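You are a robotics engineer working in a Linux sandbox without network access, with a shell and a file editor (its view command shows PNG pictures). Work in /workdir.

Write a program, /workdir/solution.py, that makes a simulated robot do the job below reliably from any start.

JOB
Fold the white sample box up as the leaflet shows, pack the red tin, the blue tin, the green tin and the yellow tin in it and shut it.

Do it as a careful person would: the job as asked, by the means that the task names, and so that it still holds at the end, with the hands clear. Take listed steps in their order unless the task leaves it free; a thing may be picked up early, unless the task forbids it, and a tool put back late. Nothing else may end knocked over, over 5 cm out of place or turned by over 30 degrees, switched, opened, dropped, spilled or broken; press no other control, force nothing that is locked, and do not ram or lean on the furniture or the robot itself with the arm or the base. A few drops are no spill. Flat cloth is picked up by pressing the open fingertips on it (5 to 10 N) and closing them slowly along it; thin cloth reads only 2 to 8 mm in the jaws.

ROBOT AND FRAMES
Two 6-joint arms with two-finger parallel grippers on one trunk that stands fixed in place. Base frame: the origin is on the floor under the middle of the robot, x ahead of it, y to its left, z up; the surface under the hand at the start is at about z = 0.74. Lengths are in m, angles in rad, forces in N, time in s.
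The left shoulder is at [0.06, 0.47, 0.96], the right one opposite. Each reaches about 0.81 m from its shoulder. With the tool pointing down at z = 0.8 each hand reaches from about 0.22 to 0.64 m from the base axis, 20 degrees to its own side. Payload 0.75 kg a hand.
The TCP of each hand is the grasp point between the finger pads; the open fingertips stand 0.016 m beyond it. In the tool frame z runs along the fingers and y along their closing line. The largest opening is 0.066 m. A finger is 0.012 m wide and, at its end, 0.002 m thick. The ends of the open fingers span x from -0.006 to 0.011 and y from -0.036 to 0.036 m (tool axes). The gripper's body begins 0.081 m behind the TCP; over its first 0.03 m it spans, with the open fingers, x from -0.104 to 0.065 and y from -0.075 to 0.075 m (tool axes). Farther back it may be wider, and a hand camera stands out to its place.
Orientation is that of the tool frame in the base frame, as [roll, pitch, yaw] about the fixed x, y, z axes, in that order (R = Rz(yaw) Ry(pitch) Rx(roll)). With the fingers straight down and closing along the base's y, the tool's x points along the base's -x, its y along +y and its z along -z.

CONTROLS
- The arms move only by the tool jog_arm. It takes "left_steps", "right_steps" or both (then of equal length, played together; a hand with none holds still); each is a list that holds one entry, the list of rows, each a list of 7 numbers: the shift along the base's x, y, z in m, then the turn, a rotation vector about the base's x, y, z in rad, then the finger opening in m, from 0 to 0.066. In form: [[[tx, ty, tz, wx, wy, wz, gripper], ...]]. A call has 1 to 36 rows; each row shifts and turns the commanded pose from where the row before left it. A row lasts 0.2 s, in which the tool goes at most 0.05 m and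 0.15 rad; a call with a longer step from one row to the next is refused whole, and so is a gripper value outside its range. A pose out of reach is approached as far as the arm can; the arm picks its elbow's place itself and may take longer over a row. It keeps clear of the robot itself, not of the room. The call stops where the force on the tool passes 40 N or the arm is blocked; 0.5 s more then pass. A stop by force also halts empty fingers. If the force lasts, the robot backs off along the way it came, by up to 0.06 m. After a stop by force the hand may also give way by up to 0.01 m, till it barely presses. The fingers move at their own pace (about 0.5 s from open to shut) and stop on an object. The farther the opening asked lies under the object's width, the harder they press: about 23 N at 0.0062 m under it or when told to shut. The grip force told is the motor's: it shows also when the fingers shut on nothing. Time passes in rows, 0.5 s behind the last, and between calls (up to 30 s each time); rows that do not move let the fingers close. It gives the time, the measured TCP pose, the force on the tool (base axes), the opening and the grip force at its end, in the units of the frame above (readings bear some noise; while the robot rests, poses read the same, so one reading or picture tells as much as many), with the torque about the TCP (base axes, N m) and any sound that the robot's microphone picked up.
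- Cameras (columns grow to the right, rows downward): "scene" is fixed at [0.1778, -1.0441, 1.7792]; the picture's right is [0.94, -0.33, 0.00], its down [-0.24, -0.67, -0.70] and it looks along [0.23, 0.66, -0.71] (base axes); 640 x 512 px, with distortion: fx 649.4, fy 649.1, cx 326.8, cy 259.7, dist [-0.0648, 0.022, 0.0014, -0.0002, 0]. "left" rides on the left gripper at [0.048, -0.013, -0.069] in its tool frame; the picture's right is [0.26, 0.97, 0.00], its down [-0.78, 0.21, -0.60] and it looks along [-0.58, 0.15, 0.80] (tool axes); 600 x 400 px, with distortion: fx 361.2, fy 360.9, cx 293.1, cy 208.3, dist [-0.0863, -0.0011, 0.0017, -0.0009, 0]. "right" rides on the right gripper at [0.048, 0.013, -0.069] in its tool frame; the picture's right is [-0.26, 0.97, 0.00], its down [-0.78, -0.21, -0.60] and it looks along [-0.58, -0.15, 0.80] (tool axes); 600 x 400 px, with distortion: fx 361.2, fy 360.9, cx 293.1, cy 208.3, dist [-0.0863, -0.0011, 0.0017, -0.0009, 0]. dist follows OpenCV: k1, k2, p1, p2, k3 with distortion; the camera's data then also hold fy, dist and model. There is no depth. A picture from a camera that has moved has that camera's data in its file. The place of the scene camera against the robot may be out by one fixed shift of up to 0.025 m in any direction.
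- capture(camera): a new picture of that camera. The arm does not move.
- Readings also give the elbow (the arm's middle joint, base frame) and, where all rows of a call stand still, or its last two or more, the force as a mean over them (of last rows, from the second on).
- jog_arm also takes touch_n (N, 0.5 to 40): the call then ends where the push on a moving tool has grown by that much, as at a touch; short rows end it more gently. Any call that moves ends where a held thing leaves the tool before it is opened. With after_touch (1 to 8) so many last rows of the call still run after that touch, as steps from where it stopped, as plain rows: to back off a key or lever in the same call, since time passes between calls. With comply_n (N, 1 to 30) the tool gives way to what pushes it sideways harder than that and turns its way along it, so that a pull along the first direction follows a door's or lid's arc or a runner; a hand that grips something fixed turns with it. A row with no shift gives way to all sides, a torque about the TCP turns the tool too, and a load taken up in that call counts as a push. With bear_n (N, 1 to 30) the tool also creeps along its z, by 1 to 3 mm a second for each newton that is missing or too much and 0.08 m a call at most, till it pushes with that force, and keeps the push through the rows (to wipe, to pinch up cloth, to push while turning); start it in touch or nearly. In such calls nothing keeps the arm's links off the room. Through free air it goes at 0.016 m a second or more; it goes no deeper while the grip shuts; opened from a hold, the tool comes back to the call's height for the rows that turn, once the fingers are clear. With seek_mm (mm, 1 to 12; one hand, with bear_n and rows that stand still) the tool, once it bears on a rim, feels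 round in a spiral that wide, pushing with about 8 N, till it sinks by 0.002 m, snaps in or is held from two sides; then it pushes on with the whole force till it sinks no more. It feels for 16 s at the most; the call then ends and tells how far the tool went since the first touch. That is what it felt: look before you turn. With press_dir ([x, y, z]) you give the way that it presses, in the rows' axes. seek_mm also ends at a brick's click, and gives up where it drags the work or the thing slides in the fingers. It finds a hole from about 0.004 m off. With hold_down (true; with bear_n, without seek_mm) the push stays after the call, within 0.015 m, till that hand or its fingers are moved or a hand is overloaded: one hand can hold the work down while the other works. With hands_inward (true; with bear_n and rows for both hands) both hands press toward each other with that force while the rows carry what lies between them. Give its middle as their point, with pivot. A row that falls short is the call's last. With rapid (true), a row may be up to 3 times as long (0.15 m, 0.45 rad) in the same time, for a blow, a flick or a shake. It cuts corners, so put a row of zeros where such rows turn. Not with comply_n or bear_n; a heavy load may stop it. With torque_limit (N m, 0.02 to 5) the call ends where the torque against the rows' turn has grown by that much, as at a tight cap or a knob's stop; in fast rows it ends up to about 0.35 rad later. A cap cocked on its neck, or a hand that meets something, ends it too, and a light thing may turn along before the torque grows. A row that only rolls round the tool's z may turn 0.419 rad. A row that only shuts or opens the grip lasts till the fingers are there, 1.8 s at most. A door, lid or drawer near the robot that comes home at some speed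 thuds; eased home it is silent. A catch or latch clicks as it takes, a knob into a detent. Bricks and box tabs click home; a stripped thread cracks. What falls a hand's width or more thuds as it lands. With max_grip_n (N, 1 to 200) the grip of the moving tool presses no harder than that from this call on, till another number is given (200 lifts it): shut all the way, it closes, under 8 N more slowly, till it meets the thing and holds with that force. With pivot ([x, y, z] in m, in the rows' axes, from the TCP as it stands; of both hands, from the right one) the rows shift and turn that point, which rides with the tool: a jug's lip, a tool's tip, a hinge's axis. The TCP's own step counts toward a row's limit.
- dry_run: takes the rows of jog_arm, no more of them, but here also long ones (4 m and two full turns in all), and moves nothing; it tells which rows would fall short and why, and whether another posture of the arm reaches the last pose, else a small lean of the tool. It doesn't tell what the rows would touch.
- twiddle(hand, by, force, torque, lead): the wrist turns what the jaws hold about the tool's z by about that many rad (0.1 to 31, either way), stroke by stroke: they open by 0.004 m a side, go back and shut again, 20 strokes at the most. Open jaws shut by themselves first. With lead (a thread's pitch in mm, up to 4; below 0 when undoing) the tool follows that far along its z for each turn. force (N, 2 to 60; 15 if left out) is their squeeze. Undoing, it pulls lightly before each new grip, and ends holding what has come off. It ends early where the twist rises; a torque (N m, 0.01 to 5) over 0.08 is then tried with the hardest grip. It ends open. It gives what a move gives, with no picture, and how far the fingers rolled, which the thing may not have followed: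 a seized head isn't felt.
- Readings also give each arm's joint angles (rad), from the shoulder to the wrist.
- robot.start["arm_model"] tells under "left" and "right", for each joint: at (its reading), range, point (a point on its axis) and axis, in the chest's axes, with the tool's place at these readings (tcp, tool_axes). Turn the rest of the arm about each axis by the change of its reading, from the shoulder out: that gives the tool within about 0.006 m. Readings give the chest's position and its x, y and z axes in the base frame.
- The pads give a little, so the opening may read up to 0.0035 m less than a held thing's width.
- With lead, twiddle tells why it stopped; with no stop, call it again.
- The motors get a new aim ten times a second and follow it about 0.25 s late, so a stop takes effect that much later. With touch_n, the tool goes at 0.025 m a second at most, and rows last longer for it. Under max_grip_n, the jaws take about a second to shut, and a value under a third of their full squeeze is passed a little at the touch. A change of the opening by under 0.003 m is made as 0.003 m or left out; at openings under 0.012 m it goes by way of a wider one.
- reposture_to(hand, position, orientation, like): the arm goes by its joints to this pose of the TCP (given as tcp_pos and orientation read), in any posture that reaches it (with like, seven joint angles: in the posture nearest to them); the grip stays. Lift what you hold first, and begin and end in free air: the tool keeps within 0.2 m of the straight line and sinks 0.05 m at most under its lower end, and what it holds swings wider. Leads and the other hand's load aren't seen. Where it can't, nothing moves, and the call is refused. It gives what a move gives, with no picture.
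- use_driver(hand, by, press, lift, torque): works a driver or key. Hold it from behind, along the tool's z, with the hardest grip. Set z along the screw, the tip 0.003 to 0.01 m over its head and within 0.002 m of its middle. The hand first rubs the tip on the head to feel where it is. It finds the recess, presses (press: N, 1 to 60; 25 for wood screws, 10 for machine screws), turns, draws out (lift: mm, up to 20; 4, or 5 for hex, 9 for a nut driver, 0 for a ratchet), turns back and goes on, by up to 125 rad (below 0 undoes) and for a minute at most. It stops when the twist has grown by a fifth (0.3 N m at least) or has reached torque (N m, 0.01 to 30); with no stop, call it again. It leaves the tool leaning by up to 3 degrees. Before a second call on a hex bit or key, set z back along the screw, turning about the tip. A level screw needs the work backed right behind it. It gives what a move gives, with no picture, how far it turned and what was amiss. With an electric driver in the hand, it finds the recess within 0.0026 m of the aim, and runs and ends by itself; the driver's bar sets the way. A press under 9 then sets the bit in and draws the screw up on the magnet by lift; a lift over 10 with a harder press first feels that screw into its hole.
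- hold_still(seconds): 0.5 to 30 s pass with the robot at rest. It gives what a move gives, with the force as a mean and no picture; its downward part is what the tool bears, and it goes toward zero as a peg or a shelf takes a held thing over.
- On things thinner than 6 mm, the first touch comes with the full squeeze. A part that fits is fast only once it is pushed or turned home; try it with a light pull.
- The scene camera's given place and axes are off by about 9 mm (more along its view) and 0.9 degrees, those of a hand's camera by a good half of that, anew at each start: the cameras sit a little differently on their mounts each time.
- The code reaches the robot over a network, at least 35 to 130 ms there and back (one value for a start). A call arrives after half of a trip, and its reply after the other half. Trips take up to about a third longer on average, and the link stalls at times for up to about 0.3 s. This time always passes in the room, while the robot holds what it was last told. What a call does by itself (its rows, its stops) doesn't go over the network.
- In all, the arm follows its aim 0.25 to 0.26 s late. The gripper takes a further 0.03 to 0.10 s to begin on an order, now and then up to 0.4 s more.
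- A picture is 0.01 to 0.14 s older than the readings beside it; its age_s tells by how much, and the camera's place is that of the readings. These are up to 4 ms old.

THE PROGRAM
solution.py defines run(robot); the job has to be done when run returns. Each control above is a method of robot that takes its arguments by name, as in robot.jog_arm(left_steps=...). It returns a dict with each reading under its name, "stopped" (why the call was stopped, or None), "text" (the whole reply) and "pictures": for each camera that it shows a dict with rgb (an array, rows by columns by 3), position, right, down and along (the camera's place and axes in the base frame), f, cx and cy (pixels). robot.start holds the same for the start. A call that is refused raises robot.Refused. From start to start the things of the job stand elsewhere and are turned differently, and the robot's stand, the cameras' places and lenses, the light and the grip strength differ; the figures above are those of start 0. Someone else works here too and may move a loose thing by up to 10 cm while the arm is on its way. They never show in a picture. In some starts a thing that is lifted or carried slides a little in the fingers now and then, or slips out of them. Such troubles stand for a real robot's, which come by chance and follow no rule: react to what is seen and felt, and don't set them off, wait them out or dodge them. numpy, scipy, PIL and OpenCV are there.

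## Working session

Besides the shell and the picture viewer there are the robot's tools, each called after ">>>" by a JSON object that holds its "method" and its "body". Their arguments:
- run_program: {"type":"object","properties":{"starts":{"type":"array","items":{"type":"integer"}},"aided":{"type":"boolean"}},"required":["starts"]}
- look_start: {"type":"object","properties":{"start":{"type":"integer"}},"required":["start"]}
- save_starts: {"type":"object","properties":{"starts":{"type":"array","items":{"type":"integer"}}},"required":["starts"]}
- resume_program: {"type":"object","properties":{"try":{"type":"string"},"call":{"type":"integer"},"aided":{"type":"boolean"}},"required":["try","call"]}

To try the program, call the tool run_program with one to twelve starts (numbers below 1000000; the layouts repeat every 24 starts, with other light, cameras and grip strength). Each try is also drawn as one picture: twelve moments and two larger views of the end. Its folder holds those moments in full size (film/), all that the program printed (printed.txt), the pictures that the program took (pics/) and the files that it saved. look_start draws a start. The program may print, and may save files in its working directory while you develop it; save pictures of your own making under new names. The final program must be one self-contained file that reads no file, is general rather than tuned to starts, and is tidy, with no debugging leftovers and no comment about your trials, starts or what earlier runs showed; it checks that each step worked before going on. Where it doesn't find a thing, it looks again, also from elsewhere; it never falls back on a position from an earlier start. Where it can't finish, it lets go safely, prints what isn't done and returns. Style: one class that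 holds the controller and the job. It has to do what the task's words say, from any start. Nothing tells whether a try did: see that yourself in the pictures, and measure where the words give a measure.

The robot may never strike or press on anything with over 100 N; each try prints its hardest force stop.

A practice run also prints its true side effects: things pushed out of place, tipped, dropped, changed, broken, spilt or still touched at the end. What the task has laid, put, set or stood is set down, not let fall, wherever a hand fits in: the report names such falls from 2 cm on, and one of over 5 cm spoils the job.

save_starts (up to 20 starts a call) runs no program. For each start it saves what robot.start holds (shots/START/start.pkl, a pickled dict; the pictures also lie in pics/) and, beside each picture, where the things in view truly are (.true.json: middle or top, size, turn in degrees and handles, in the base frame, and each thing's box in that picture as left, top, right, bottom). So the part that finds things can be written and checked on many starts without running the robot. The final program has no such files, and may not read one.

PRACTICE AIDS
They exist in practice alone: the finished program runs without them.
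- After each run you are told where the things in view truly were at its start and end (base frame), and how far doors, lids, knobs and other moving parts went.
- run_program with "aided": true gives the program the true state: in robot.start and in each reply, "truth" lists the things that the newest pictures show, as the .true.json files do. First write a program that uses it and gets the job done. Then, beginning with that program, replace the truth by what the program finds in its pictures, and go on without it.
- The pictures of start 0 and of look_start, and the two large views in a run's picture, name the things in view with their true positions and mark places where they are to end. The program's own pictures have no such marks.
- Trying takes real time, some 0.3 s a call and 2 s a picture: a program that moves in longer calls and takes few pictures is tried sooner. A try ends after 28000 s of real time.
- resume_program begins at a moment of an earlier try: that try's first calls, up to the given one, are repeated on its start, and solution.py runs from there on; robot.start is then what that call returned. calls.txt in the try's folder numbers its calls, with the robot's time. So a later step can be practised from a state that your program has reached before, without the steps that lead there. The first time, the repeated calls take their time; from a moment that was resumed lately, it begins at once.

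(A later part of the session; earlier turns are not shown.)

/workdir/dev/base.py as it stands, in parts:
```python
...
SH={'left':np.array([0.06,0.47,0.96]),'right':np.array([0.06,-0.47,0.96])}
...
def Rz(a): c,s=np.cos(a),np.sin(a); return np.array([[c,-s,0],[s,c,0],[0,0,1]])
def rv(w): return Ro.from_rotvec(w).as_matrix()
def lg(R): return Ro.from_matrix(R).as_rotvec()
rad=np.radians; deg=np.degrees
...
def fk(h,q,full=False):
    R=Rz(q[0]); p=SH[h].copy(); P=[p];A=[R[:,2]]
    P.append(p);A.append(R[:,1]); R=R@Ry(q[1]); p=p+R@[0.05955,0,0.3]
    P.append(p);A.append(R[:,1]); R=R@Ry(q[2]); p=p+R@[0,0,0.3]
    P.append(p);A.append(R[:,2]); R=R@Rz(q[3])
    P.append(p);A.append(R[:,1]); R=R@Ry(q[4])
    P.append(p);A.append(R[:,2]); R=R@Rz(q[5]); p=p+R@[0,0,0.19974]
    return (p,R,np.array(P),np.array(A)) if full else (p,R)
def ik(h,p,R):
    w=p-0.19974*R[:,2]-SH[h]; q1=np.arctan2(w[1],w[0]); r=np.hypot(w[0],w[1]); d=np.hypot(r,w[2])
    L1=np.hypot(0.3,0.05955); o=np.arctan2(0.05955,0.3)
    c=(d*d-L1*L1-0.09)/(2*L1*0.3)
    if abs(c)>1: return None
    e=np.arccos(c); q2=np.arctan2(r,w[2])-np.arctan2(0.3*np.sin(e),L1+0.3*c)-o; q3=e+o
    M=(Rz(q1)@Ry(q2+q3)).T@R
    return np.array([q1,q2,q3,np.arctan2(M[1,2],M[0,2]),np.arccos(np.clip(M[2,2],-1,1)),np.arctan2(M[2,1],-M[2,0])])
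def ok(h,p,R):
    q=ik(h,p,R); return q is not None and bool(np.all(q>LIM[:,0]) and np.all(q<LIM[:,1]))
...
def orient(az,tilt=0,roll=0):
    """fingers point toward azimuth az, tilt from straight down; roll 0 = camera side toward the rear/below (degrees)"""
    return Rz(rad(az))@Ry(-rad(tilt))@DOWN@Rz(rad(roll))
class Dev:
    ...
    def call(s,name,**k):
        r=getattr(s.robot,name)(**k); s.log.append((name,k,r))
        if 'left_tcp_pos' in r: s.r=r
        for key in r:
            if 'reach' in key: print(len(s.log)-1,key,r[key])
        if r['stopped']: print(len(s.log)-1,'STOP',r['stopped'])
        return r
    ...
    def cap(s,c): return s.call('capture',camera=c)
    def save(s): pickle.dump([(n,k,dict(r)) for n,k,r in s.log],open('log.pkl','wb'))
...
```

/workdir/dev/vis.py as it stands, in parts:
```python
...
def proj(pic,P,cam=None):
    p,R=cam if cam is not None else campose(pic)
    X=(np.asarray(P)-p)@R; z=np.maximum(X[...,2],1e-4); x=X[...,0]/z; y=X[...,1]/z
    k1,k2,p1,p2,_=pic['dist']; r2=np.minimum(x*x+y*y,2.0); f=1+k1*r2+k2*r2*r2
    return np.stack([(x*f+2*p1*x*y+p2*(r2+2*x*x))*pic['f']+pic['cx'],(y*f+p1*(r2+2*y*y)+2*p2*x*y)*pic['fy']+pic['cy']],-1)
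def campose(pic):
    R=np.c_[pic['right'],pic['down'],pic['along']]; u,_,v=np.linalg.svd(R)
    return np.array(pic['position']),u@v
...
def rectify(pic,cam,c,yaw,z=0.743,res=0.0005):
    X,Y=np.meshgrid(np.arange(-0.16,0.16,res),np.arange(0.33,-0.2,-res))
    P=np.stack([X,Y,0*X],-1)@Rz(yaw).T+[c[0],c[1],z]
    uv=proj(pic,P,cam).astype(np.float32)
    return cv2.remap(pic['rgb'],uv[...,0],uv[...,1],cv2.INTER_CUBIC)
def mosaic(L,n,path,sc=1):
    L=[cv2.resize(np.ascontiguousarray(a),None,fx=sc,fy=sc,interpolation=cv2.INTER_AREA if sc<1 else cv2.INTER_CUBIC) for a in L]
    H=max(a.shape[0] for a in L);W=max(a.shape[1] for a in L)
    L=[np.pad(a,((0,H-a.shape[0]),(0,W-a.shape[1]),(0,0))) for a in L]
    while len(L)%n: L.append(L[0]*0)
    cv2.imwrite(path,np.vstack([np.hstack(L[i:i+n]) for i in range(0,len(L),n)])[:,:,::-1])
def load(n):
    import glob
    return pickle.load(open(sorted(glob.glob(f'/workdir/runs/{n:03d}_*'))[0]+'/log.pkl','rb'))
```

>>> {"method": "run_program", "body": {"starts": [12]}}

```text
start 12: the program ran to its end; ended at 110 s after 74 calls; force stops 0; side effects: none; picture: runs/005_start12/film.png
truly, at the start (base frame, m): white sample box middle [0.365, -0.014, 0.741], turned -7.0 degrees; red tin middle [0.348, -0.279, 0.754], turned -93.0 degrees; white sample box inside top [0.365, -0.012, 0.743], turned -7.0 degrees; blue tin middle [0.425, -0.267, 0.754], turned -84.0 degrees; green tin middle [0.502, -0.255, 0.754], turned -75.0 degrees; yellow tin middle [0.579, -0.244, 0.754], turned -66.0 degrees; white sample box left side middle [0.254, 0.0, 0.741], turned to 0.0 degrees (shut 90.0, open 0.0); white sample box left front ear middle [0.242, -0.101, 0.741], turned to 0.0 degrees (shut 90.0, open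 0.0); white sample box front wall middle [0.352, -0.114, 0.741], turned to -0.0 degrees (shut 90.0, open 0.0); white sample box left back ear middle [0.267, 0.1, 0.741], turned to 0.0 degrees (shut 90.0, open 0.0); white sample box wall top middle [0.349, -0.137, 0.741], turned to -0.0 degrees (shut 90.0, open 0.0); white sample box back wall middle [0.377, 0.087, 0.741], turned to -0.0 degrees (shut 90.0, open 0.0); white sample box inner wall middle [0.346, -0.159, 0.741], turned to -0.0 degrees (shut 90.0, open 0.0); white sample box right side middle [0.475, -0.027, 0.741], turned to 0.0 degrees (shut 90.0, open 0.0); white sample box right front ear middle [0.462, -0.129, 0.741], turned to -0.0 degrees (shut 90.0, open 0.0); white sample box left lid wing middle [0.289, 0.197, 0.741], turned to 0.0 degrees (shut 90.0, open 0.0)
truly, at the end (base frame, m): white sample box middle [0.365, -0.014, 0.741], turned -7.0 degrees; red tin middle [0.348, -0.279, 0.754], turned -93.0 degrees; white sample box inside top [0.365, -0.012, 0.743], turned -7.0 degrees; blue tin middle [0.425, -0.267, 0.754], turned -84.0 degrees; green tin middle [0.502, -0.255, 0.754], turned -75.0 degrees; yellow tin middle [0.579, -0.244, 0.754], turned -66.0 degrees; white sample box front wall middle [0.352, -0.114, 0.741], turned to -0.0 degrees (shut 90.0, open 0.0); white sample box wall top middle [0.349, -0.137, 0.741], turned to -0.0 degrees (shut 90.0, open 0.0); white sample box right front ear middle [0.462, -0.129, 0.741], turned to -0.0 degrees (shut 90.0, open 0.0); white sample box inner wall middle [0.346, -0.159, 0.741], turned to -0.0 degrees (shut 90.0, open 0.0); white sample box right side middle [0.475, -0.027, 0.741], turned to 0.0 degrees (shut 90.0, open 0.0); white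 sample box left front ear middle [0.242, -0.101, 0.741], turned to 0.0 degrees (shut 90.0, open 0.0); white sample box left side middle [0.254, 0.0, 0.741], turned to 0.0 degrees (shut 90.0, open 0.0); white sample box back wall middle [0.377, 0.087, 0.741], turned to -0.0 degrees (shut 90.0, open 0.0); white sample box right back ear middle [0.487, 0.072, 0.741], turned to 0.0 degrees (shut 90.0, open 0.0); tin carrier middle [0.463, -0.261, 0.743], turned -81.0 degrees
truly, parts that move: white sample box left side turns from 90 (shut) to 0 (open) degrees: 0 at the start, 0 to 0 on the way, 0 at the end; white sample box left front ear turns from 90 (shut) to 0 (open) degrees: 0 at the start, 0 to 0 on the way, 0 at the end; white sample box front wall turns from 90 (shut) to 0 (open) degrees: -0 at the start, -0 to -0 on the way, -0 at the end; white sample box left back ear turns from 90 (shut) to 0 (open) degrees: 0 at the start, 0 to 0 on the way, 0 at the end; white sample box wall top turns from 90 (shut) to 0 (open) degrees: -0 at the start, -0 to -0 on the way, -0 at the end; white sample box back wall turns from 90 (shut) to 0 (open) degrees: -0 at the start, -0 to -0 on the way, -0 at the end; white sample box inner wall turns from 90 (shut) to 0 (open) degrees: -0 at the start, -0 to -0 on the way, -0 at the end; white sample box right side turns from 90 (shut) to 0 (open) degrees: 0 at the start, 0 to 0 on the way, 0 at the end
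2] [-0.24 -0.61  0.59  0.69 -0.01 -0.87] [ 0.04 -2.16 -1.26  0.01 -0.04 -0.01]
R1 68.0 [432. -41. 850.] [-1.3 -4.5 -1.5] [-0.4  -0.53  1.36  0.8  -0.68 -0.91] [-0.59  0.42  4.05 -0.07  2.23  0.06]
hold 70.7 [432. -41. 850.] [-0.8 -3.8 -1.2] [-0.4  -0.53  1.07  0.69 -0.56 -0.91] [-0.45  0.69  4.17 -0.07  2.28  0.02]
R-1 73.9 [400. -80. 850.] [ -3.5  -4.2 -16.2] [-0.12  1.51  0.36  0.69 -0.01 -0.81] [ 0.17  0.94 -3.59 -0.   -2.02 -0.05]
hold 76.5 [400. -80. 850.] [ -3.6  -4.4 -16. ] [-0.12  1.51  0.47  0.69 -0.12 -0.81] [ 0.22  0.91 -3.49  0.03 -1.98 -0.02]
T1 79.7 [362. -48. 850.] [ -2.9  -6.3 -14.9] [-0.2   1.05  1.    0.64 -0.46 -0.84] [-0.71  2.29  0.53 -0.08 -0.14  0.02]
hold 82.3 [362. -48. 850.] [ -2.8  -5.7 -14.2] [-0.2   1.05  0.89  0.53 -0.46 -0.73] [-0.4   1.96  0.16 -0.02 -0.28  0.03]
T-1 85.6 [400. -80. 850.] [ -4.4  -3.1 -13.5] [-0.01  1.23  0.59  0.63 -0.18 -0.7 ] [ 0.33  1.17 -2.37 -0.01 -1.48 -0.06]
hold 88.2 [400. -80. 850.] [ -4.4  -3.3 -13.2] [-0.01  1.11  0.7   0.63 -0.18 -0.7 ] [ 0.46  1.   -2.    0.02 -1.25 -0.06]
Z1 89.2 [400. -80. 900.] [ -3.8  -4.2 -19.3] [-0.12  1.64  0.96  0.72 -0.45 -0.94] [0.16 3.68 2.7  0.12 0.49 0.06]
hold 91.8 [400. -80. 900.] [ -3.3  -3.6 -17.6] [-0.24  1.53  0.67  0.72 -0.22 -0.94] [0.17 3.6  1.95 0.08 0.05 0.03]
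Z-1 92.8 [400. -80. 850.] [-0.6 -1.1  5.6] [-0.24 -0.78  0.3   0.69  0.39 -0.98] [ 0.24 -3.14 -2.8   0.02 -0.75 -0.03]
hold 95.5 [400. -80. 850.] [-0.6 -1.4  4.2] [-0.24 -0.66  0.36  0.8   0.22 -0.98] [ 0.39 -2.5  -1.97  0.03 -0.37 -0.05]
R1 96.5 [432. -41. 850.] [-1.6 -5.7 -0.7] [-0.4  -0.82  1.59  0.8  -0.68 -1.03] [-0.62  1.    4.35 -0.08  2.33  0.04]
hold 99.1 [432. -41. 850.] [-0.8 -4.2 -0.8] [-0.4  -0.53  1.07  0.8  -0.45 -1.03] [-0.26  0.67  4.11 -0.06  2.26  0.02]
R-1 100.1 [400. -80. 850.] [ -1.8  -3.  -16.3] [-0.24  1.92 -0.21  0.69  0.22 -0.87] [-0.15  1.29 -3.25 -0.07 -1.91 -0.04]
hold 102.8 [400. -80. 850.] [ -2.6  -4.2 -15.9] [-0.24  1.63  0.3   0.69  0.11 -0.87] [ 0.14  0.76 -3.66 -0.01 -2.05 -0.05]
T1 103.8 [362. -48. 850.] [ -0.8  -6.7 -16. ] [-0.55  1.39  0.72  0.93 -0.35 -1.25] [-0.07  1.46 -1.01  0.01 -0.84  0.02]
hold 106.4 [362. -48. 850.] [ -1.3  -6.1 -15.2] [-0.43  1.39  0.6   0.7  -0.35 -1.13] [-0.42  2.2   0.18 -0.05 -0.38  0.03]
T-1 107.4 [400. -80. 850.] [ -3.8  -2.9 -14.8] [-0.01  1.51  0.3   0.63 -0.01 -0.7 ] [-0.23  1.14 -3.22 -0.05 -1.87 -0.01]
hold 110.0 [400. -80. 850.] [ -3.   -3.6 -14.4] [-0.24  1.4   0.36  0.8  -0.12 -0.98] [ 0.37  1.35 -1.73  0.03 -1.12 -0.04]
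```

```bash
cd /workdir; head -54 runs/005_start12/printed.txt | awk -F'[][]' '{print $1 "|" $2 "|" $4 "|" $6}' | tr -s ' '
```

```text
arrive 5.6 |400. -80. 850.|-2.8 -5.2 -1.8|-0.29 -0.49 0.99 0.63 0.28 -0.47
hold 8.2 |400. -80. 850.|-2.2 -3.9 -1.8|-0.24 -0.26 0.76 0.52 0.11 -0.47
hold 10.8 |400. -80. 850.|-2. -3.4 -1.7|-0.24 -0.26 0.7 0.52 0.11 -0.47
hold 13.4 |400. -80. 850.|-1.7 -2.9 -1.5|-0.24 -0.2 0.59 0.52 -0.01 -0.47
zero rows 15.1 |400. -80. 850.|-1.7 -2.7 -1.5|-0.24 -0.2 0.59 0.52 -0.01 -0.47
zero rows 16.7 |400. -80. 850.|-1.6 -2.6 -1.6|-0.24 -0.2 0.59 0.52 -0.01 -0.47
zero rows 18.3 |400. -80. 850.|-1.6 -2.4 -1.6|-0.24 -0.2 0.59 0.52 -0.01 -0.47
z1 19.1 |400. -80. 854.|-2.1 -3. -5.8|-0.24 0.22 0.66 0.54 -0.21 -0.49
z1 20.0 |400. -80. 858.| -2.8 -4. -10.2|-0.12 0.64 0.73 0.56 -0.42 -0.51
z1 20.8 |400. -80. 862.| -4.1 -5.1 -14.8|-0.12 1.05 0.94 0.46 -0.35 -0.53
z1 21.7 |400. -80. 866.| -4. -5.3 -17.7|-0.12 1.46 0.86 0.48 -0.34 -0.55
z1 22.5 |400. -80. 870.| -4.6 -5.7 -20.4|-0.12 1.8 0.91 0.49 -0.39 -0.57
z1 23.3 |400. -80. 874.| -4.6 -5.6 -20.4|-0.12 1.67 0.92 0.51 -0.38 -0.59
z1 24.2 |400. -80. 878.| -4.8 -5.9 -20.1|-0.12 1.66 1.05 0.53 -0.32 -0.61
z-1 25.0 |400. -80. 874.| -4.4 -5.5 -15.6|-0.12 1.27 0.75 0.51 0.19 -0.59
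z-1 25.8 |400. -80. 870.| -3.1 -4. -10.6|-0.12 0.88 0.51 0.49 0.3 -0.57
z-1 26.6 |400. -80. 866.|-1.7 -2.8 -5.9|-0.12 0.37 0.29 0.36 0.23 -0.5 
z-1 27.4 |400. -80. 862.|-0.8 -1.4 -1.2|-0.12 -0.04 0.13 0.35 0.28 -0.48
z-1 28.3 |400. -80. 858.|-0.6 -1.2 1.7|-0.12 -0.33 0.33 0.33 -0.02 -0.46
z-1 29.1 |400. -80. 854.|-0.2 -1.1 2.5|-0.12 -0.47 0.14 0.42 0.19 -0.49
z-1 29.9 |400. -80. 850.| 0.1 -1.1 2.3|-0.12 -0.38 0.19 0.52 0.11 -0.7 
r1 30.9 |403. -77. 850.|-3. -4. -0.4|-0.25 -0.59 1.16 0.66 -0.36 -0.85
r1 31.7 |405. -74. 850.|-2.6 -3.5 -0.6|-0.26 -0.64 1.17 0.74 -0.55 -0.95
r1 32.5 |408. -71. 850.|-2.1 -3. -0.9|-0.28 -0.47 1.08 0.77 -0.64 -1.1 
r1 33.3 |410. -68. 850.|-2.1 -3.5 -0.9|-0.29 -0.59 1.23 0.79 -0.62 -1.03
r1 34.2 |413. -65. 850.|-1.8 -3.4 -1.1|-0.3 -0.54 1.17 0.76 -0.6 -0.89
r1 35.0 |415. -62. 850.|-2.2 -4.1 -1.3|-0.32 -0.55 1.29 0.78 -0.65 -0.93
r1 35.8 |418. -58. 850.|-1.5 -3.7 -1.1|-0.33 -0.51 1.14 0.81 -0.54 -0.96
r-1 36.6 |415. -62. 850.|-0.9 -2.5 -4.6|-0.32 0.25 0.49 0.78 -0.13 -0.93
r-1 37.4 |413. -65. 850.|-1.4 -2.6 -9. |-0.19 0.9 0.25 0.65 0.09 -0.78
r-1 38.2 |410. -68. 850.| -1.8 -3.3 -14.4|-0.18 1.53 0.09 0.62 0.19 -0.74
r-1 39.1 |408. -71. 850.| -2.6 -3.8 -17.3|-0.16 1.77 0.17 0.6 0.05 -0.7 
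r-1 39.9 |405. -74. 850.| -2.6 -3.7 -16.2|-0.15 1.65 0.14 0.69 0.08 -0.78
r-1 40.7 |403. -77. 850.| -2.8 -3.6 -17. |-0.13 1.81 0.07 0.72 0.04 -0.91
r-1 41.6 |400. -80. 850.| -3.5 -3.6 -15.3|-0.12 1.51 0.19 0.69 0.22 -0.87
t1 42.4 |397. -77. 850.| -2.5 -5.5 -15.9|-0.36 1.53 0.45 0.85 0.01 -1.05
t1 43.2 |394. -75. 850.| -1.9 -5.8 -15.5|-0.49 1.42 0.43 1.01 -0.1 -1.22
t1 44.0 |391. -72. 850.| -2. -5.5 -15.4|-0.39 1.42 0.43 0.94 -0.15 -1.06
t1 44.9 |388. -70. 850.| -1.8 -5.3 -15.4|-0.41 1.42 0.55 0.87 -0.16 -1.06
t1 45.7 |385. -67. 850.| -1.5 -5.6 -15.2|-0.48 1.41 0.57 0.85 -0.17 -1.24
t1 46.5 |382. -65. 850.| -2. -5.5 -15. |-0.38 1.4 0.59 0.9 -0.19 -1.08
t1 47.3 |378. -62. 850.| -2. -5.4 -15. |-0.34 1.26 0.63 0.82 -0.22 -0.96
t-1 48.2 |382. -65. 850.| -4.3 -3.6 -14.9| 0.02 1.28 0.59 0.61 -0.31 -0.56
t-1 49.0 |385. -67. 850.| -4.3 -3.6 -14.6| 0.04 1.3 0.57 0.57 -0.29 -0.61
t-1 49.8 |388. -70. 850.| -4.1 -3.4 -14.4|-0.01 1.31 0.55 0.58 -0.27 -0.78
t-1 50.7 |391. -72. 850.| -4.5 -3.1 -14.3| 0.12 1.25 0.66 0.54 -0.27 -0.6 
t-1 51.5 |394. -75. 850.| -4.8 -2.9 -14.2| 0.02 1.25 0.66 0.61 -0.27 -0.59
t-1 52.3 |397. -77. 850.| -3.8 -3.8 -14.2|-0.02 1.24 0.68 0.68 -0.28 -0.87
t-1 53.2 |400. -80. 850.| -4. -3.7 -13.6|-0.12 1.23 0.7 0.69 -0.29 -0.87
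Z1 56.4 |400. -80. 900.| -4. -4.4 -21.1|-0.12 1.76 0.96 0.72 -0.56 -0.94
hold 59.0 |400. -80. 900.| -3.4 -4. -19.4|-0.24 1.64 0.9 0.72 -0.56 -0.94
Z-1 62.2 |400. -80. 850.|-0.8 -1.7 3.5|-0.24 -0.66 0.47 0.69 -0.01 -0.87
hold 64.8 |400. -80. 850.|-0.9 -2.1 2.2|-0.24 -0.61 0.59 0.69 -0.01 -0.87
R1 68.0 |432. -41. 850.|-1.3 -4.5 -1.5|-0.4 -0.53 1.36 0.8 -0.68 -0.91
```

```bash
cd /workdir/dev
cat >> base.py <<'E'
def rowsq(h,Q,g):
    P=[fk(h,q) for q in Q]
    return [[*map(float,b[0]-a[0]),*map(float,lg(b[1]@a[1].T)),g] for a,b in zip(P,P[1:])]
def jgo(d,h,p,R,g=None,still=1):
    if g is not None: d.g[h]=g
    q0=ik(h,*d.cmd[h]); q1=ik(h,np.array(p),R); n=2
    while True:
        t=np.linspace(0,1,n+1); t=0.5*t+0.5*np.sin(t*np.pi/2); t=np.r_[t[:-1],(t[-2]+3)/4,1]
        rows=rowsq(h,q0+t[:,None]*(q1-q0),d.g[h]); a=np.array(rows)
        if np.linalg.norm(a[:,:3],axis=1).max()<0.04 and np.linalg.norm(a[:,3:6],axis=1).max()<0.145: break
        n+=1
    rows+=[[0]*6+[d.g[h]]]*still
    for i in range(0,len(rows),36): r=d.call('jog_arm',**{h+'_steps':[rows[i:i+36]]})
    d.cmd[h]=(np.array(p),R); return r
def sync(d,h,p,R):
    d.call('reposture_to',hand=h,position=list(map(float,p)),orientation=list(map(float,Ro.from_matrix(R).as_euler('xyz')))); d.cmd[h]=(np.array(p),R)
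E
cat > e3.py <<'E'
def run(robot):
    d=Dev(robot)
    try:
        b=[t for t in robot.start['truth'] if t['name']=='white sample box'][0]; c=np.array(b['centre'])+Rz(rad(b['yaw']))@[0,0.04,0]
        rng=np.random.default_rng(int(c[0]*1e4))
        park={'left':([0.35,0.33,1.0],orient(-25)),'right':([0.35,-0.33,1.0],orient(25))}
        for h in SH: sync(d,h,*park[h])
        d.cap('scene')
        for h,sg in(('right',1),('left',-1)):
            k=0
            while k<26:
                p=np.r_[c[:2]+rng.uniform([-0.2,-0.2],[0.12,0.2]),rng.uniform(0.84,0.97)]
                az=deg(np.arctan2(*(p-SH[h])[[1,0]]))
                da=rng.uniform(-80,80)
                R=orient(az+da,rng.uniform(-10,45),da+rng.uniform(-140,140))
                cam=p+R@[0.048,0.013*sg,-0.069]; v=R@[-0.58,-0.15*sg,0.8]
                hit=cam+v*(0.74-cam[2])/v[2]
                q=ik(h,p,R)
                if not ok(h,p,R) or q[1]>1.1 or v[2]>-0.6 or np.linalg.norm(hit-c)>0.06 or q[4]<0.4 or abs(q[5])>2.8 or (p-0.2*R[:,2])[0]<0.25: continue
                k+=1
                r=jgo(d,h,p,R); d.cap(h)
            jgo(d,h,*park[h])
        jgo(d,'left',[0.38,0.06,0.88],orient(-60,0,-150)); jgo(d,'right',[0.36,-0.10,0.92],orient(75,54,0))
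        for roll in(-150,-105,-60,-15,30,75,120):
            jgo(d,'left',[0.38,0.06,0.88],orient(-60,0,roll)); d.cap('right')
        for g in(0.04,0.02,0.0):
            jgo(d,'left',[0.38,0.06,0.88],orient(-60,0,30),g,4); d.cap('right'); d.cap('left')
        for g in(0.04,0.02,0.0):
            jgo(d,'right',*d.cmd['right'],g,4); d.cap('right')
    finally: d.save()
E
cat base.py e3.py > ../solution.py
```

```text
(no output)
```

>>> {"method": "run_program", "body": {"starts": [7,17], "aided": true}}

```text
start 7: the program ran to its end; ended at 246 s after 141 calls; force stops 0; side effects: none; picture: runs/006_start7/film.png
truly, at the start (base frame, m): white sample box middle [0.433, 0.072, 0.741], turned 1.0 degrees; red tin middle [0.402, -0.24, 0.754], turned -100.0 degrees; white sample box inside top [0.433, 0.074, 0.743], turned 1.0 degrees; blue tin middle [0.479, -0.237, 0.754], turned -91.0 degrees; green tin middle [0.557, -0.234, 0.754], turned -82.0 degrees; yellow tin middle [0.635, -0.231, 0.754], turned -73.0 degrees; white sample box left side middle [0.321, 0.07, 0.741], turned to 0.0 degrees (shut 90.0, open 0.0); tin carrier middle [0.518, -0.235, 0.743], turned -88.0 degrees; green cloth middle [0.51, -0.414, 0.758], its own corners [[0.488, -0.306, 0.741], [0.493, -0.423, 0.745], [0.501, -0.579, 0.741], [0.6, -0.346, 0.741]], 38% lying open; white sample box left front ear middle [0.324, -0.032, 0.741], turned to -0.0 degrees (shut 90.0, open 0.0); white sample box left back ear middle [0.32, 0.17, 0.741], turned to 0.0 degrees (shut 90.0, open 0.0); white sample box front wall middle [0.435, -0.029, 0.741], turned to -0.0 degrees (shut 90.0, open 0.0); white sample box wall top middle [0.436, -0.052, 0.741], turned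 to -0.0 degrees (shut 90.0, open 0.0); white sample box back wall middle [0.43, 0.174, 0.741], turned to -0.0 degrees (shut 90.0, open 0.0); white sample box inner wall middle [0.436, -0.074, 0.741], turned to -0.0 degrees (shut 90.0, open 0.0); white sample box right side middle [0.544, 0.075, 0.741], turned to 0.0 degrees (shut 90.0, open 0.0)
truly, at the end (base frame, m): white sample box middle [0.433, 0.072, 0.741], turned 1.0 degrees; red tin middle [0.402, -0.24, 0.754], turned -100.0 degrees; white sample box inside top [0.433, 0.074, 0.743], turned 1.0 degrees; blue tin middle [0.479, -0.237, 0.754], turned -91.0 degrees; green tin middle [0.557, -0.234, 0.754], turned -82.0 degrees; yellow tin middle [0.635, -0.231, 0.754], turned -73.0 degrees; white sample box left side middle [0.321, 0.07, 0.741], turned to 0.0 degrees (shut 90.0, open 0.0); white sample box left front ear middle [0.324, -0.032, 0.741], turned to -0.0 degrees (shut 90.0, open 0.0); white sample box front wall middle [0.435, -0.029, 0.741], turned to -0.0 degrees (shut 90.0, open 0.0); white sample box wall top middle [0.436, -0.052, 0.741], turned to -0.0 degrees (shut 90.0, open 0.0); white sample box left back ear middle [0.32, 0.17, 0.741], turned to 0.0 degrees (shut 90.0, open 0.0); white sample box back wall middle [0.43, 0.174, 0.741], turned to -0.0 degrees (shut 90.0, open 0.0); white sample box inner wall middle [0.436, -0.074, 0.741], turned to -0.0 degrees (shut 90.0, open 0.0); white sample box right side middle [0.544, 0.075, 0.741], turned to 0.0 degrees (shut 90.0, open 0.0); white sample box right front ear middle [0.546, -0.027, 0.741], turned to -0.0 degrees (shut 90.0, open 0.0); white sample box right back ear middle [0.541, 0.176, 0.741], turned to 0.0 degrees (shut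 90.0, open 0.0)
truly, parts that move: white sample box left side turns from 90 (shut) to 0 (open) degrees: 0 at the start, 0 to 0 on the way, 0 at the end; white sample box left front ear turns from 90 (shut) to 0 (open) degrees: -0 at the start, -0 to -0 on the way, -0 at the end; white sample box left back ear turns from 90 (shut) to 0 (open) degrees: 0 at the start, 0 to 0 on the way, 0 at the end; white sample box front wall turns from 90 (shut) to 0 (open) degrees: -0 at the start, -0 to -0 on the way, -0 at the end; white sample box wall top turns from 90 (shut) to 0 (open) degrees: -0 at the start, -0 to -0 on the way, -0 at the end; white sample box back wall turns from 90 (shut) to 0 (open) degrees: -0 at the start, -0 to -0 on the way, -0 at the end; white sample box inner wall turns from 90 (shut) to 0 (open) degrees: -0 at the start, -0 to -0 on the way, -0 at the end; white sample box right side turns from 90 (shut) to 0 (open) degrees: 0 at the start, 0 to 0 on the way, 0 at the end

start 17: the program ran to its end; ended at 234 s after 140 calls; force stops 0; side effects: none; picture: runs/006_start17/film.png
truly, at the start (base frame, m): white sample box middle [0.428, 0.016, 0.741], turned -15.0 degrees; red tin middle [0.389, -0.212, 0.754], turned -105.0 degrees; white sample box inside top [0.428, 0.017, 0.743], turned -15.0 degrees; blue tin middle [0.467, -0.217, 0.754], turned -96.0 degrees; green tin middle [0.545, -0.221, 0.754], turned -87.0 degrees; yellow tin middle [0.623, -0.226, 0.754], turned -78.0 degrees; white sample box left side middle [0.32, 0.044, 0.741], turned to 0.0 degrees (shut 90.0, open 0.0); white sample box left back ear middle [0.346, 0.141, 0.741], turned to 0.0 degrees (shut 90.0, open 0.0); white sample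 box back wall middle [0.454, 0.114, 0.741], turned to -0.0 degrees (shut 90.0, open 0.0); white sample box left front ear middle [0.294, -0.055, 0.741], turned to 0.0 degrees (shut 90.0, open 0.0); white sample box front wall middle [0.402, -0.082, 0.741], turned to -0.0 degrees (shut 90.0, open 0.0); white sample box left lid wing middle [0.381, 0.235, 0.741], turned to 0.0 degrees (shut 90.0, open 0.0); white sample box wall top middle [0.396, -0.104, 0.741], turned to -0.0 degrees (shut 90.0, open 0.0); white sample box lid middle [0.478, 0.207, 0.741], turned to -0.0 degrees (shut 90.0, open 0.0); white sample box inner wall middle [0.39, -0.126, 0.741], turned to 0.0 degrees (shut 90.0, open 0.0); white sample box right side middle [0.535, -0.013, 0.741], turned to 0.0 degrees (shut 90.0, open 0.0)
truly, at the end (base frame, m): white sample box middle [0.428, 0.016, 0.741], turned -15.0 degrees; red tin middle [0.389, -0.212, 0.754], turned -105.0 degrees; white sample box inside top [0.428, 0.017, 0.743], turned -15.0 degrees; blue tin middle [0.467, -0.217, 0.754], turned -96.0 degrees; green tin middle [0.545, -0.221, 0.754], turned -87.0 degrees; yellow tin middle [0.623, -0.226, 0.754], turned -78.0 degrees; white sample box left side middle [0.32, 0.044, 0.741], turned to 0.0 degrees (shut 90.0, open 0.0); white sample box left back ear middle [0.346, 0.141, 0.741], turned to 0.0 degrees (shut 90.0, open 0.0); white sample box back wall middle [0.454, 0.114, 0.741], turned to -0.0 degrees (shut 90.0, open 0.0); white sample box wall top middle [0.396, -0.104, 0.741], turned to -0.0 degrees (shut 90.0, open 0.0); white sample box inner wall middle [0.39, -0.126, 0.741], turned to 0.0 degrees (shut 90.0, open 0.0); white sample box front wall middle [0.402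, -0.082, 0.741], turned to -0.0 degrees (shut 90.0, open 0.0); white sample box left front ear middle [0.294, -0.055, 0.741], turned to 0.0 degrees (shut 90.0, open 0.0); white sample box right side middle [0.535, -0.013, 0.741], turned to 0.0 degrees (shut 90.0, open 0.0); white sample box left lid wing middle [0.381, 0.235, 0.741], turned to 0.0 degrees (shut 90.0, open 0.0); white sample box lid middle [0.478, 0.207, 0.741], turned to -0.0 degrees (shut 90.0, open 0.0)
truly, parts that move: white sample box left side turns from 90 (shut) to 0 (open) degrees: 0 at the start, 0 to 0 on the way, 0 at the end; white sample box left back ear turns from 90 (shut) to 0 (open) degrees: 0 at the start, 0 to 0 on the way, 0 at the end; white sample box back wall turns from 90 (shut) to 0 (open) degrees: -0 at the start, -0 to -0 on the way, -0 at the end; white sample box left front ear turns from 90 (shut) to 0 (open) degrees: 0 at the start, 0 to 0 on the way, 0 at the end; white sample box front wall turns from 90 (shut) to 0 (open) degrees: -0 at the start, -0 to -0 on the way, -0 at the end; white sample box left lid wing turns from 90 (shut) to 0 (open) degrees: 0 at the start, 0 to 0 on the way, 0 at the end; white sample box wall top turns from 90 (shut) to 0 (open) degrees: -0 at the start, -0 to -0 on the way, -0 at the end; white sample box lid turns from 90 (shut) to 0 (open) degrees: -0 at the start, -0 to -0 on the way, -0 at the end
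```

```bash
cd /workdir/dev
sed -i 's/^def load(n):/def load(n,s="*"):/; s/{n:03d}_\*/{n:03d}_start{s}/' vis.py; python3 -c "
from vis import *
L=load(6,7)
P=[(i,r['pictures'][k['camera']]) for i,(n,k,r) in enumerate(L) if n=='capture']
ims=[]
for i,p in P[53:65]:
    a=p['rgb'][::-1,::-1].copy(); a=(255*(a/255.)**0.5).astype(np.uint8); cv2.putText(a,str(i),(10,50),0,1.2,(255,255,0),3); ims.append(a)
mosaic(ims,4,'../v/a.png',0.75)
"
```

```text
(no output)
```

View /workdir/v/a.png

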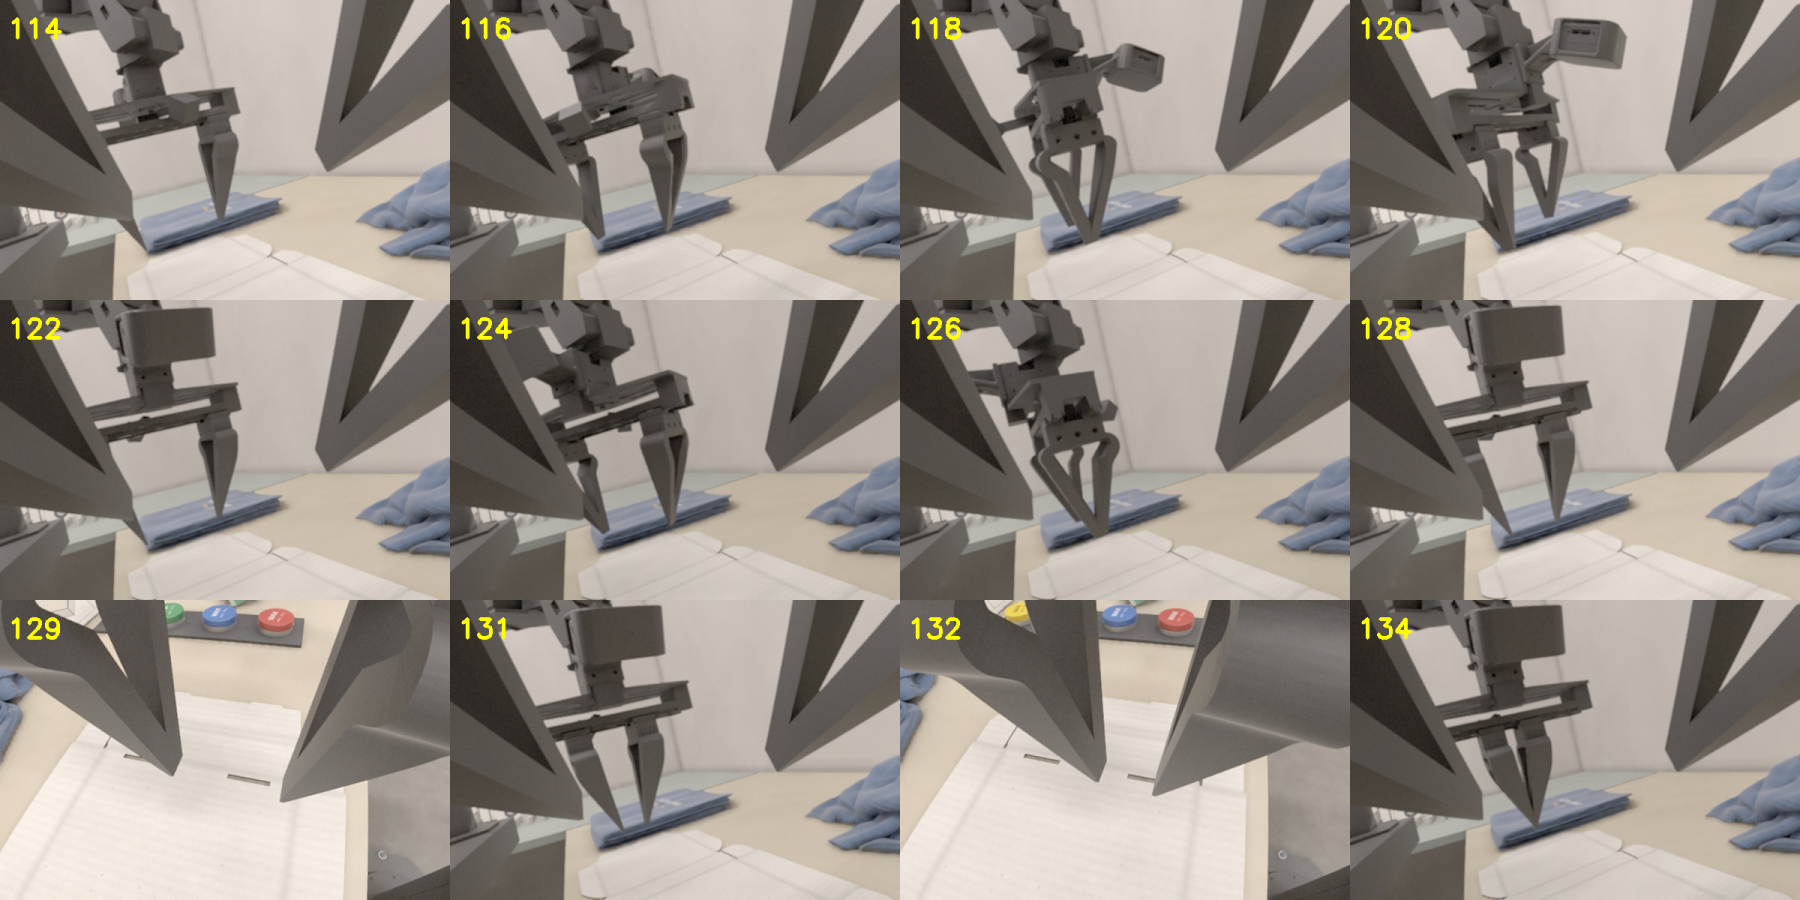

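```bash
cd /workdir/dev
cat > model.py <<'E'
from vis import *
from scipy import ndimage as ndi
def mirror(P): return [(-x,y) for x,y in P][::-1]
def sym(P): return P+mirror(P)
side=[(91.5,-78.3),(131,-78.3),(131,78.3),(91.5,78.3)]
fear=[(93.5,-127),(119,-127),(129.9,-108),(129.9,-78.3),(93.5,-78.3)]
bear=[(93.5,78.3),(129.9,78.3),(129.9,103),(119,122.5),(93.5,122.5)]
wing=[(87,124),(95,126),(103,132),(111,142),(117,155),(117,253),(87,266)]
PANELS={'floor':(None,None,None,sym([(91.5,-81.5),(91.5,81.5)])),
 'sideR':('floor',(91.5,0),(0,-1),side),'sideL':('floor',(-91.5,0),(0,1),mirror(side)),
 'fearR':('sideR',(0,-78.3),(-1,0),fear),'fearL':('sideL',(0,-78.3),(-1,0),mirror(fear)),
 'bearR':('sideR',(0,78.3),(1,0),bear),'bearL':('sideL',(0,78.3),(1,0),mirror(bear)),
 'front':('floor',(0,-81.5),(-1,0),sym([(91.5,-120.5),(91.5,-81.5)])),
 'top':('front',(0,-120.5),(-1,0),sym([(87,-127.5),(87,-120.5)])),
 'inner':('top',(0,-127.5),(-1,0),sym([(33,-163),(34,-166),(65,-166),(66,-163),(85,-163),(87,-127.5)])),
 'back':('floor',(0,81.5),(1,0),sym([(91.5,81.5),(91.5,120.5)])),
 'lid':('back',(0,120.5),(1,0),sym([(87,120.5),(87,274)])),
 'wingR':('lid',(87,0),(0,-1),wing),'wingL':('lid',(-87,0),(0,1),mirror(wing)),
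 'flap':('lid',(0,274),(1,0),sym([(80,274),(72,300)]))}
SLOTS=[[(32,-72.5),(68,-72.5),(68,-76.5),(32,-76.5)]]; SLOTS.append(mirror(SLOTS[0]))
def flat_samples(step=3.0):
    """free edges of the flat blank: point, outward normal, edge id"""
    out=[];names=[]
    polys=[np.array(v[3],np.float32) for v in PANELS.values()]
    for nm,poly in [(k,v[3]) for k,v in PANELS.items()]+[('slot',s) for s in SLOTS]:
        P=np.array(poly,float)
        for a,b in zip(P,np.roll(P,-1,0)):
            l=np.linalg.norm(b-a); t=(b-a)/l; n=np.array([t[1],-t[0]]); k=max(int(l/step),1)
            names.append((nm,tuple(a),tuple(b)))
            for u in (np.arange(k)+.5)/k:
                p=a+u*(b-a)
                if nm!='slot' and any(cv2.pointPolygonTest(q,tuple(p+0.5*n),False)>0 for q in polys): continue
                out.append([*p/1000,*n,len(names)-1,u])
    return np.array(out),names
def prep(pic):
    a=pic['rgb'].astype(np.float32); w=cv2.GaussianBlur(a.min(2),(0,0),0.6)
    dark=(cv2.GaussianBlur(a.max(2),(0,0),1)<0.42*np.percentile(w,95)).astype(np.uint8)
    big=cv2.dilate(cv2.morphologyEx(dark,cv2.MORPH_OPEN,np.ones((11,11),np.uint8)),np.ones((13,13),np.uint8))
    return w,big
def search(pic,pre,cam,P,N,reach):
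    w,big=pre
    uv=proj(pic,P,cam); T=np.cross([0,0,1],N)
    t=proj(pic,P+T*1e-4,cam)-uv; t/=np.linalg.norm(t,axis=1)[:,None]+1e-12; n=np.c_[t[:,1],-t[:,0]]
    n*=np.sign(((proj(pic,P+N*1e-4,cam)-uv)*n).sum(1))[:,None]
    s=np.arange(-reach-2,reach+2.01,0.5); X=uv[:,None]+s[None,:,None]*n[:,None]
    X=np.clip(X,-5,2000).astype(np.float32)
    I=cv2.remap(w,X[...,0],X[...,1],cv2.INTER_LINEAR,borderMode=cv2.BORDER_REPLICATE); B=cv2.remap(big,X[...,0],X[...,1],cv2.INTER_NEAREST,borderValue=1)
    G=np.zeros_like(I); G[:,2:-2]=I[:,:-4]-I[:,4:]
    peak=np.zeros(G.shape,bool); peak[:,3:-3]=(G[:,3:-3]>=G[:,2:-4])&(G[:,3:-3]>G[:,4:-2])
    sc=np.where(peak&(G>8)&(B==0),np.minimum(G,30)*np.exp(-0.5*(s/reach)**2),0)
    j=sc.argmax(1); i=np.arange(len(j)); good=(sc[i,j]>0)&(((P-cam[0])@cam[1])[:,2]>0.02)&(B[:,len(s)//2]==0)
    j=np.clip(j,1,len(s)-2); a,b,c=G[i,j-1],G[i,j],G[i,j+1]
    off=s[j]+0.5*np.clip(0.5*(a-c)/(a-2*b+c-1e-6),-1,1)
    return uv+off[:,None]*n,n,good
def fitcam(pic,P,N,cam=None,reaches=(30,20,12,8,5,3,3)):
    pre=prep(pic); cam0=cam or campose(pic); x=np.zeros(6); sig=np.array([.01]*3+[.05]*3)
    mk=lambda x:(cam0[0]+x[:3],rv(x[3:])@cam0[1])
    for reach in reaches:
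        U,n,good=search(pic,pre,mk(x),P,N,reach)
        f=lambda x:((proj(pic,P[good],mk(x))-U[good])*n[good]).sum(1)
        for it in range(4):
            r=f(x); J=np.array([(f(x+1e-6*e)-r)/1e-6 for e in np.eye(6)]).T; c=reach/(3+it)
            w=1/(1+(r/c)**2)**2/c**2; H=J.T@(w[:,None]*J)+np.diag(1/sig**2)
            x=x-np.linalg.solve(H,J.T@(w*r)+x/sig**2)
    r=f(x); good=np.where(good)[0]
    return mk(x),x,dict(U=U[good],n=n[good],idx=good,r=r,H=H)
def boxpose(r):
    """least-squares pose of the flat blank from the truth"""
    T={t['name']:t for t in r['truth']}; b=T['white sample box']
    return np.array(b['centre']),rad(b['yaw'])
E
cat > a1.py <<'E'
from model import *
S,names=flat_samples()
out={};ims=[]
for st in(7,17):
    L=load(6,st); c,yaw=boxpose(L[0][2])
    P=np.c_[S[:,:2],0*S[:,0]]@Rz(yaw).T+[c[0],c[1],0.743]; N=np.c_[S[:,2:4],0*S[:,0]]@Rz(yaw).T
    C=[(i,k['camera'],r['pictures'][k['camera']]) for i,(n,k,r) in enumerate(L) if n=='capture'][1:53]
    for i,h,pic in C:
        cam,x,m=fitcam(pic,P,N)
        out[st,i]=(h,cam,m,L[i-1][2][h+'_tcp_pos'],L[i-1][2][h+'_orientation'])
        if i%8<2: print(st,i,h,np.round(x[:3]*1000,1),np.round(deg(x[3:]),2),(abs(m['r'])<1).sum(),len(m['r']))
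        if st==7: ims.append((rectify(pic,cam,c,yaw),rectify({**pic,'rgb':1-prep(pic)[1]},cam,c,yaw)))
pickle.dump(out,open('fits.pkl','wb'))
A=np.array([np.where(m>0,a.min(2),np.nan) for a,m in ims],np.float32); M=np.nan_to_num(np.nanmedian(A,0))
M=np.clip((M-80)*2,0,255).astype(np.uint8); M=cv2.cvtColor(cv2.resize(M,None,fx=1.75,fy=1.75,interpolation=cv2.INTER_CUBIC),cv2.COLOR_GRAY2BGR)
for x,y in S[:,:2]: cv2.circle(M,(int((x+0.16)*3500+.9),int((0.33-y)*3500+.9)),1,(0,0,255),-1)
cv2.imwrite('../v/a.png',np.rot90(M))
E
python3 a1.py 2>&1 | tail -30
```

```text
/workdir/dev/a1.py:14: RuntimeWarning: All-NaN slice encountered
  A=np.array([np.where(m>0,a.min(2),np.nan) for a,m in ims],np.float32); M=np.nan_to_num(np.nanmedian(A,0))
7 9 right [ 6.8 -6.9 -4.6] [0.23 1.01 1.02] 128 143
7 16 right [16.2 -5.1  2.9] [0.92 3.34 1.32] 113 118
7 24 right [ 3.1 -0.4 -3.8] [0.86 1.77 1.4 ] 323 446
7 32 right [ 9.  -3.6 -6.2] [0.16 2.82 1.18] 288 380
7 40 right [-0.6 -3.4 -7.4] [0.29 0.65 1.52] 137 187
7 48 right [ 4.4 -2.8 -4.7] [-0.18  1.78  0.58] 125 165
7 56 right [ 6.3 -0.6 -2.4] [-0.05  2.72  1.98] 277 429
7 65 left [-13.6  -7.1  -4.1] [ 0.3 -4.9 -0.2] 155 210
7 73 left [-13.5  -2.5   6.8] [-2.83 -4.29 -2.6 ] 133 187
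7 81 left [-4.1 -4.5 -2. ] [ 2.3  -1.26  1.48] 217 254
7 89 left [-8.  -4.4 -0.7] [ 0.5  -4.08  0.58] 260 345
7 97 left [-12.8  -0.4  -6.2] [-0.22 -5.13 -0.49] 234 290
7 105 left [-18.9  -0.5  -4.9] [-0.88 -5.42 -0.94] 154 218
17 9 right [-0.7 -7.4  3.2] [ 1.08 -1.    2.05] 442 539
17 17 right [-1.3 -9.4 10.6] [ 2.05 -0.68  1.19] 168 275
17 25 right [-11.7  -1.2  10.1] [ 0.41 -0.67  1.59] 275 366
17 33 right [ 3.3 -3.3 16.8] [-0.17 -2.34  2.24] 224 307
17 41 right [-11.   -0.9   7. ] [ 0.84 -0.33  2.22] 250 318
17 49 right [ 3.4 -4.   9.5] [ 0.31 -0.37  2.44] 307 432
17 64 left [ -7.3 -15.5  -0.5] [ 1.01 -2.82  0.06] 258 384
17 72 left [ -3.9 -11.6  -5.9] [ 0.58 -3.58  0.37] 207 314
17 80 left [ -5.6 -14.6  -1.1] [ 0.65 -2.74  0.18] 248 327
17 88 left [ -6.6 -14.   -3.2] [ 0.74 -2.79  0.09] 323 467
17 96 left [ -1.2 -12.9  -0.8] [ 0.61 -2.76 -0.28] 206 228
17 104 left [ 5.7 -4.7 -3.6] [-0.38 -2.53  0.05] 239 338
```

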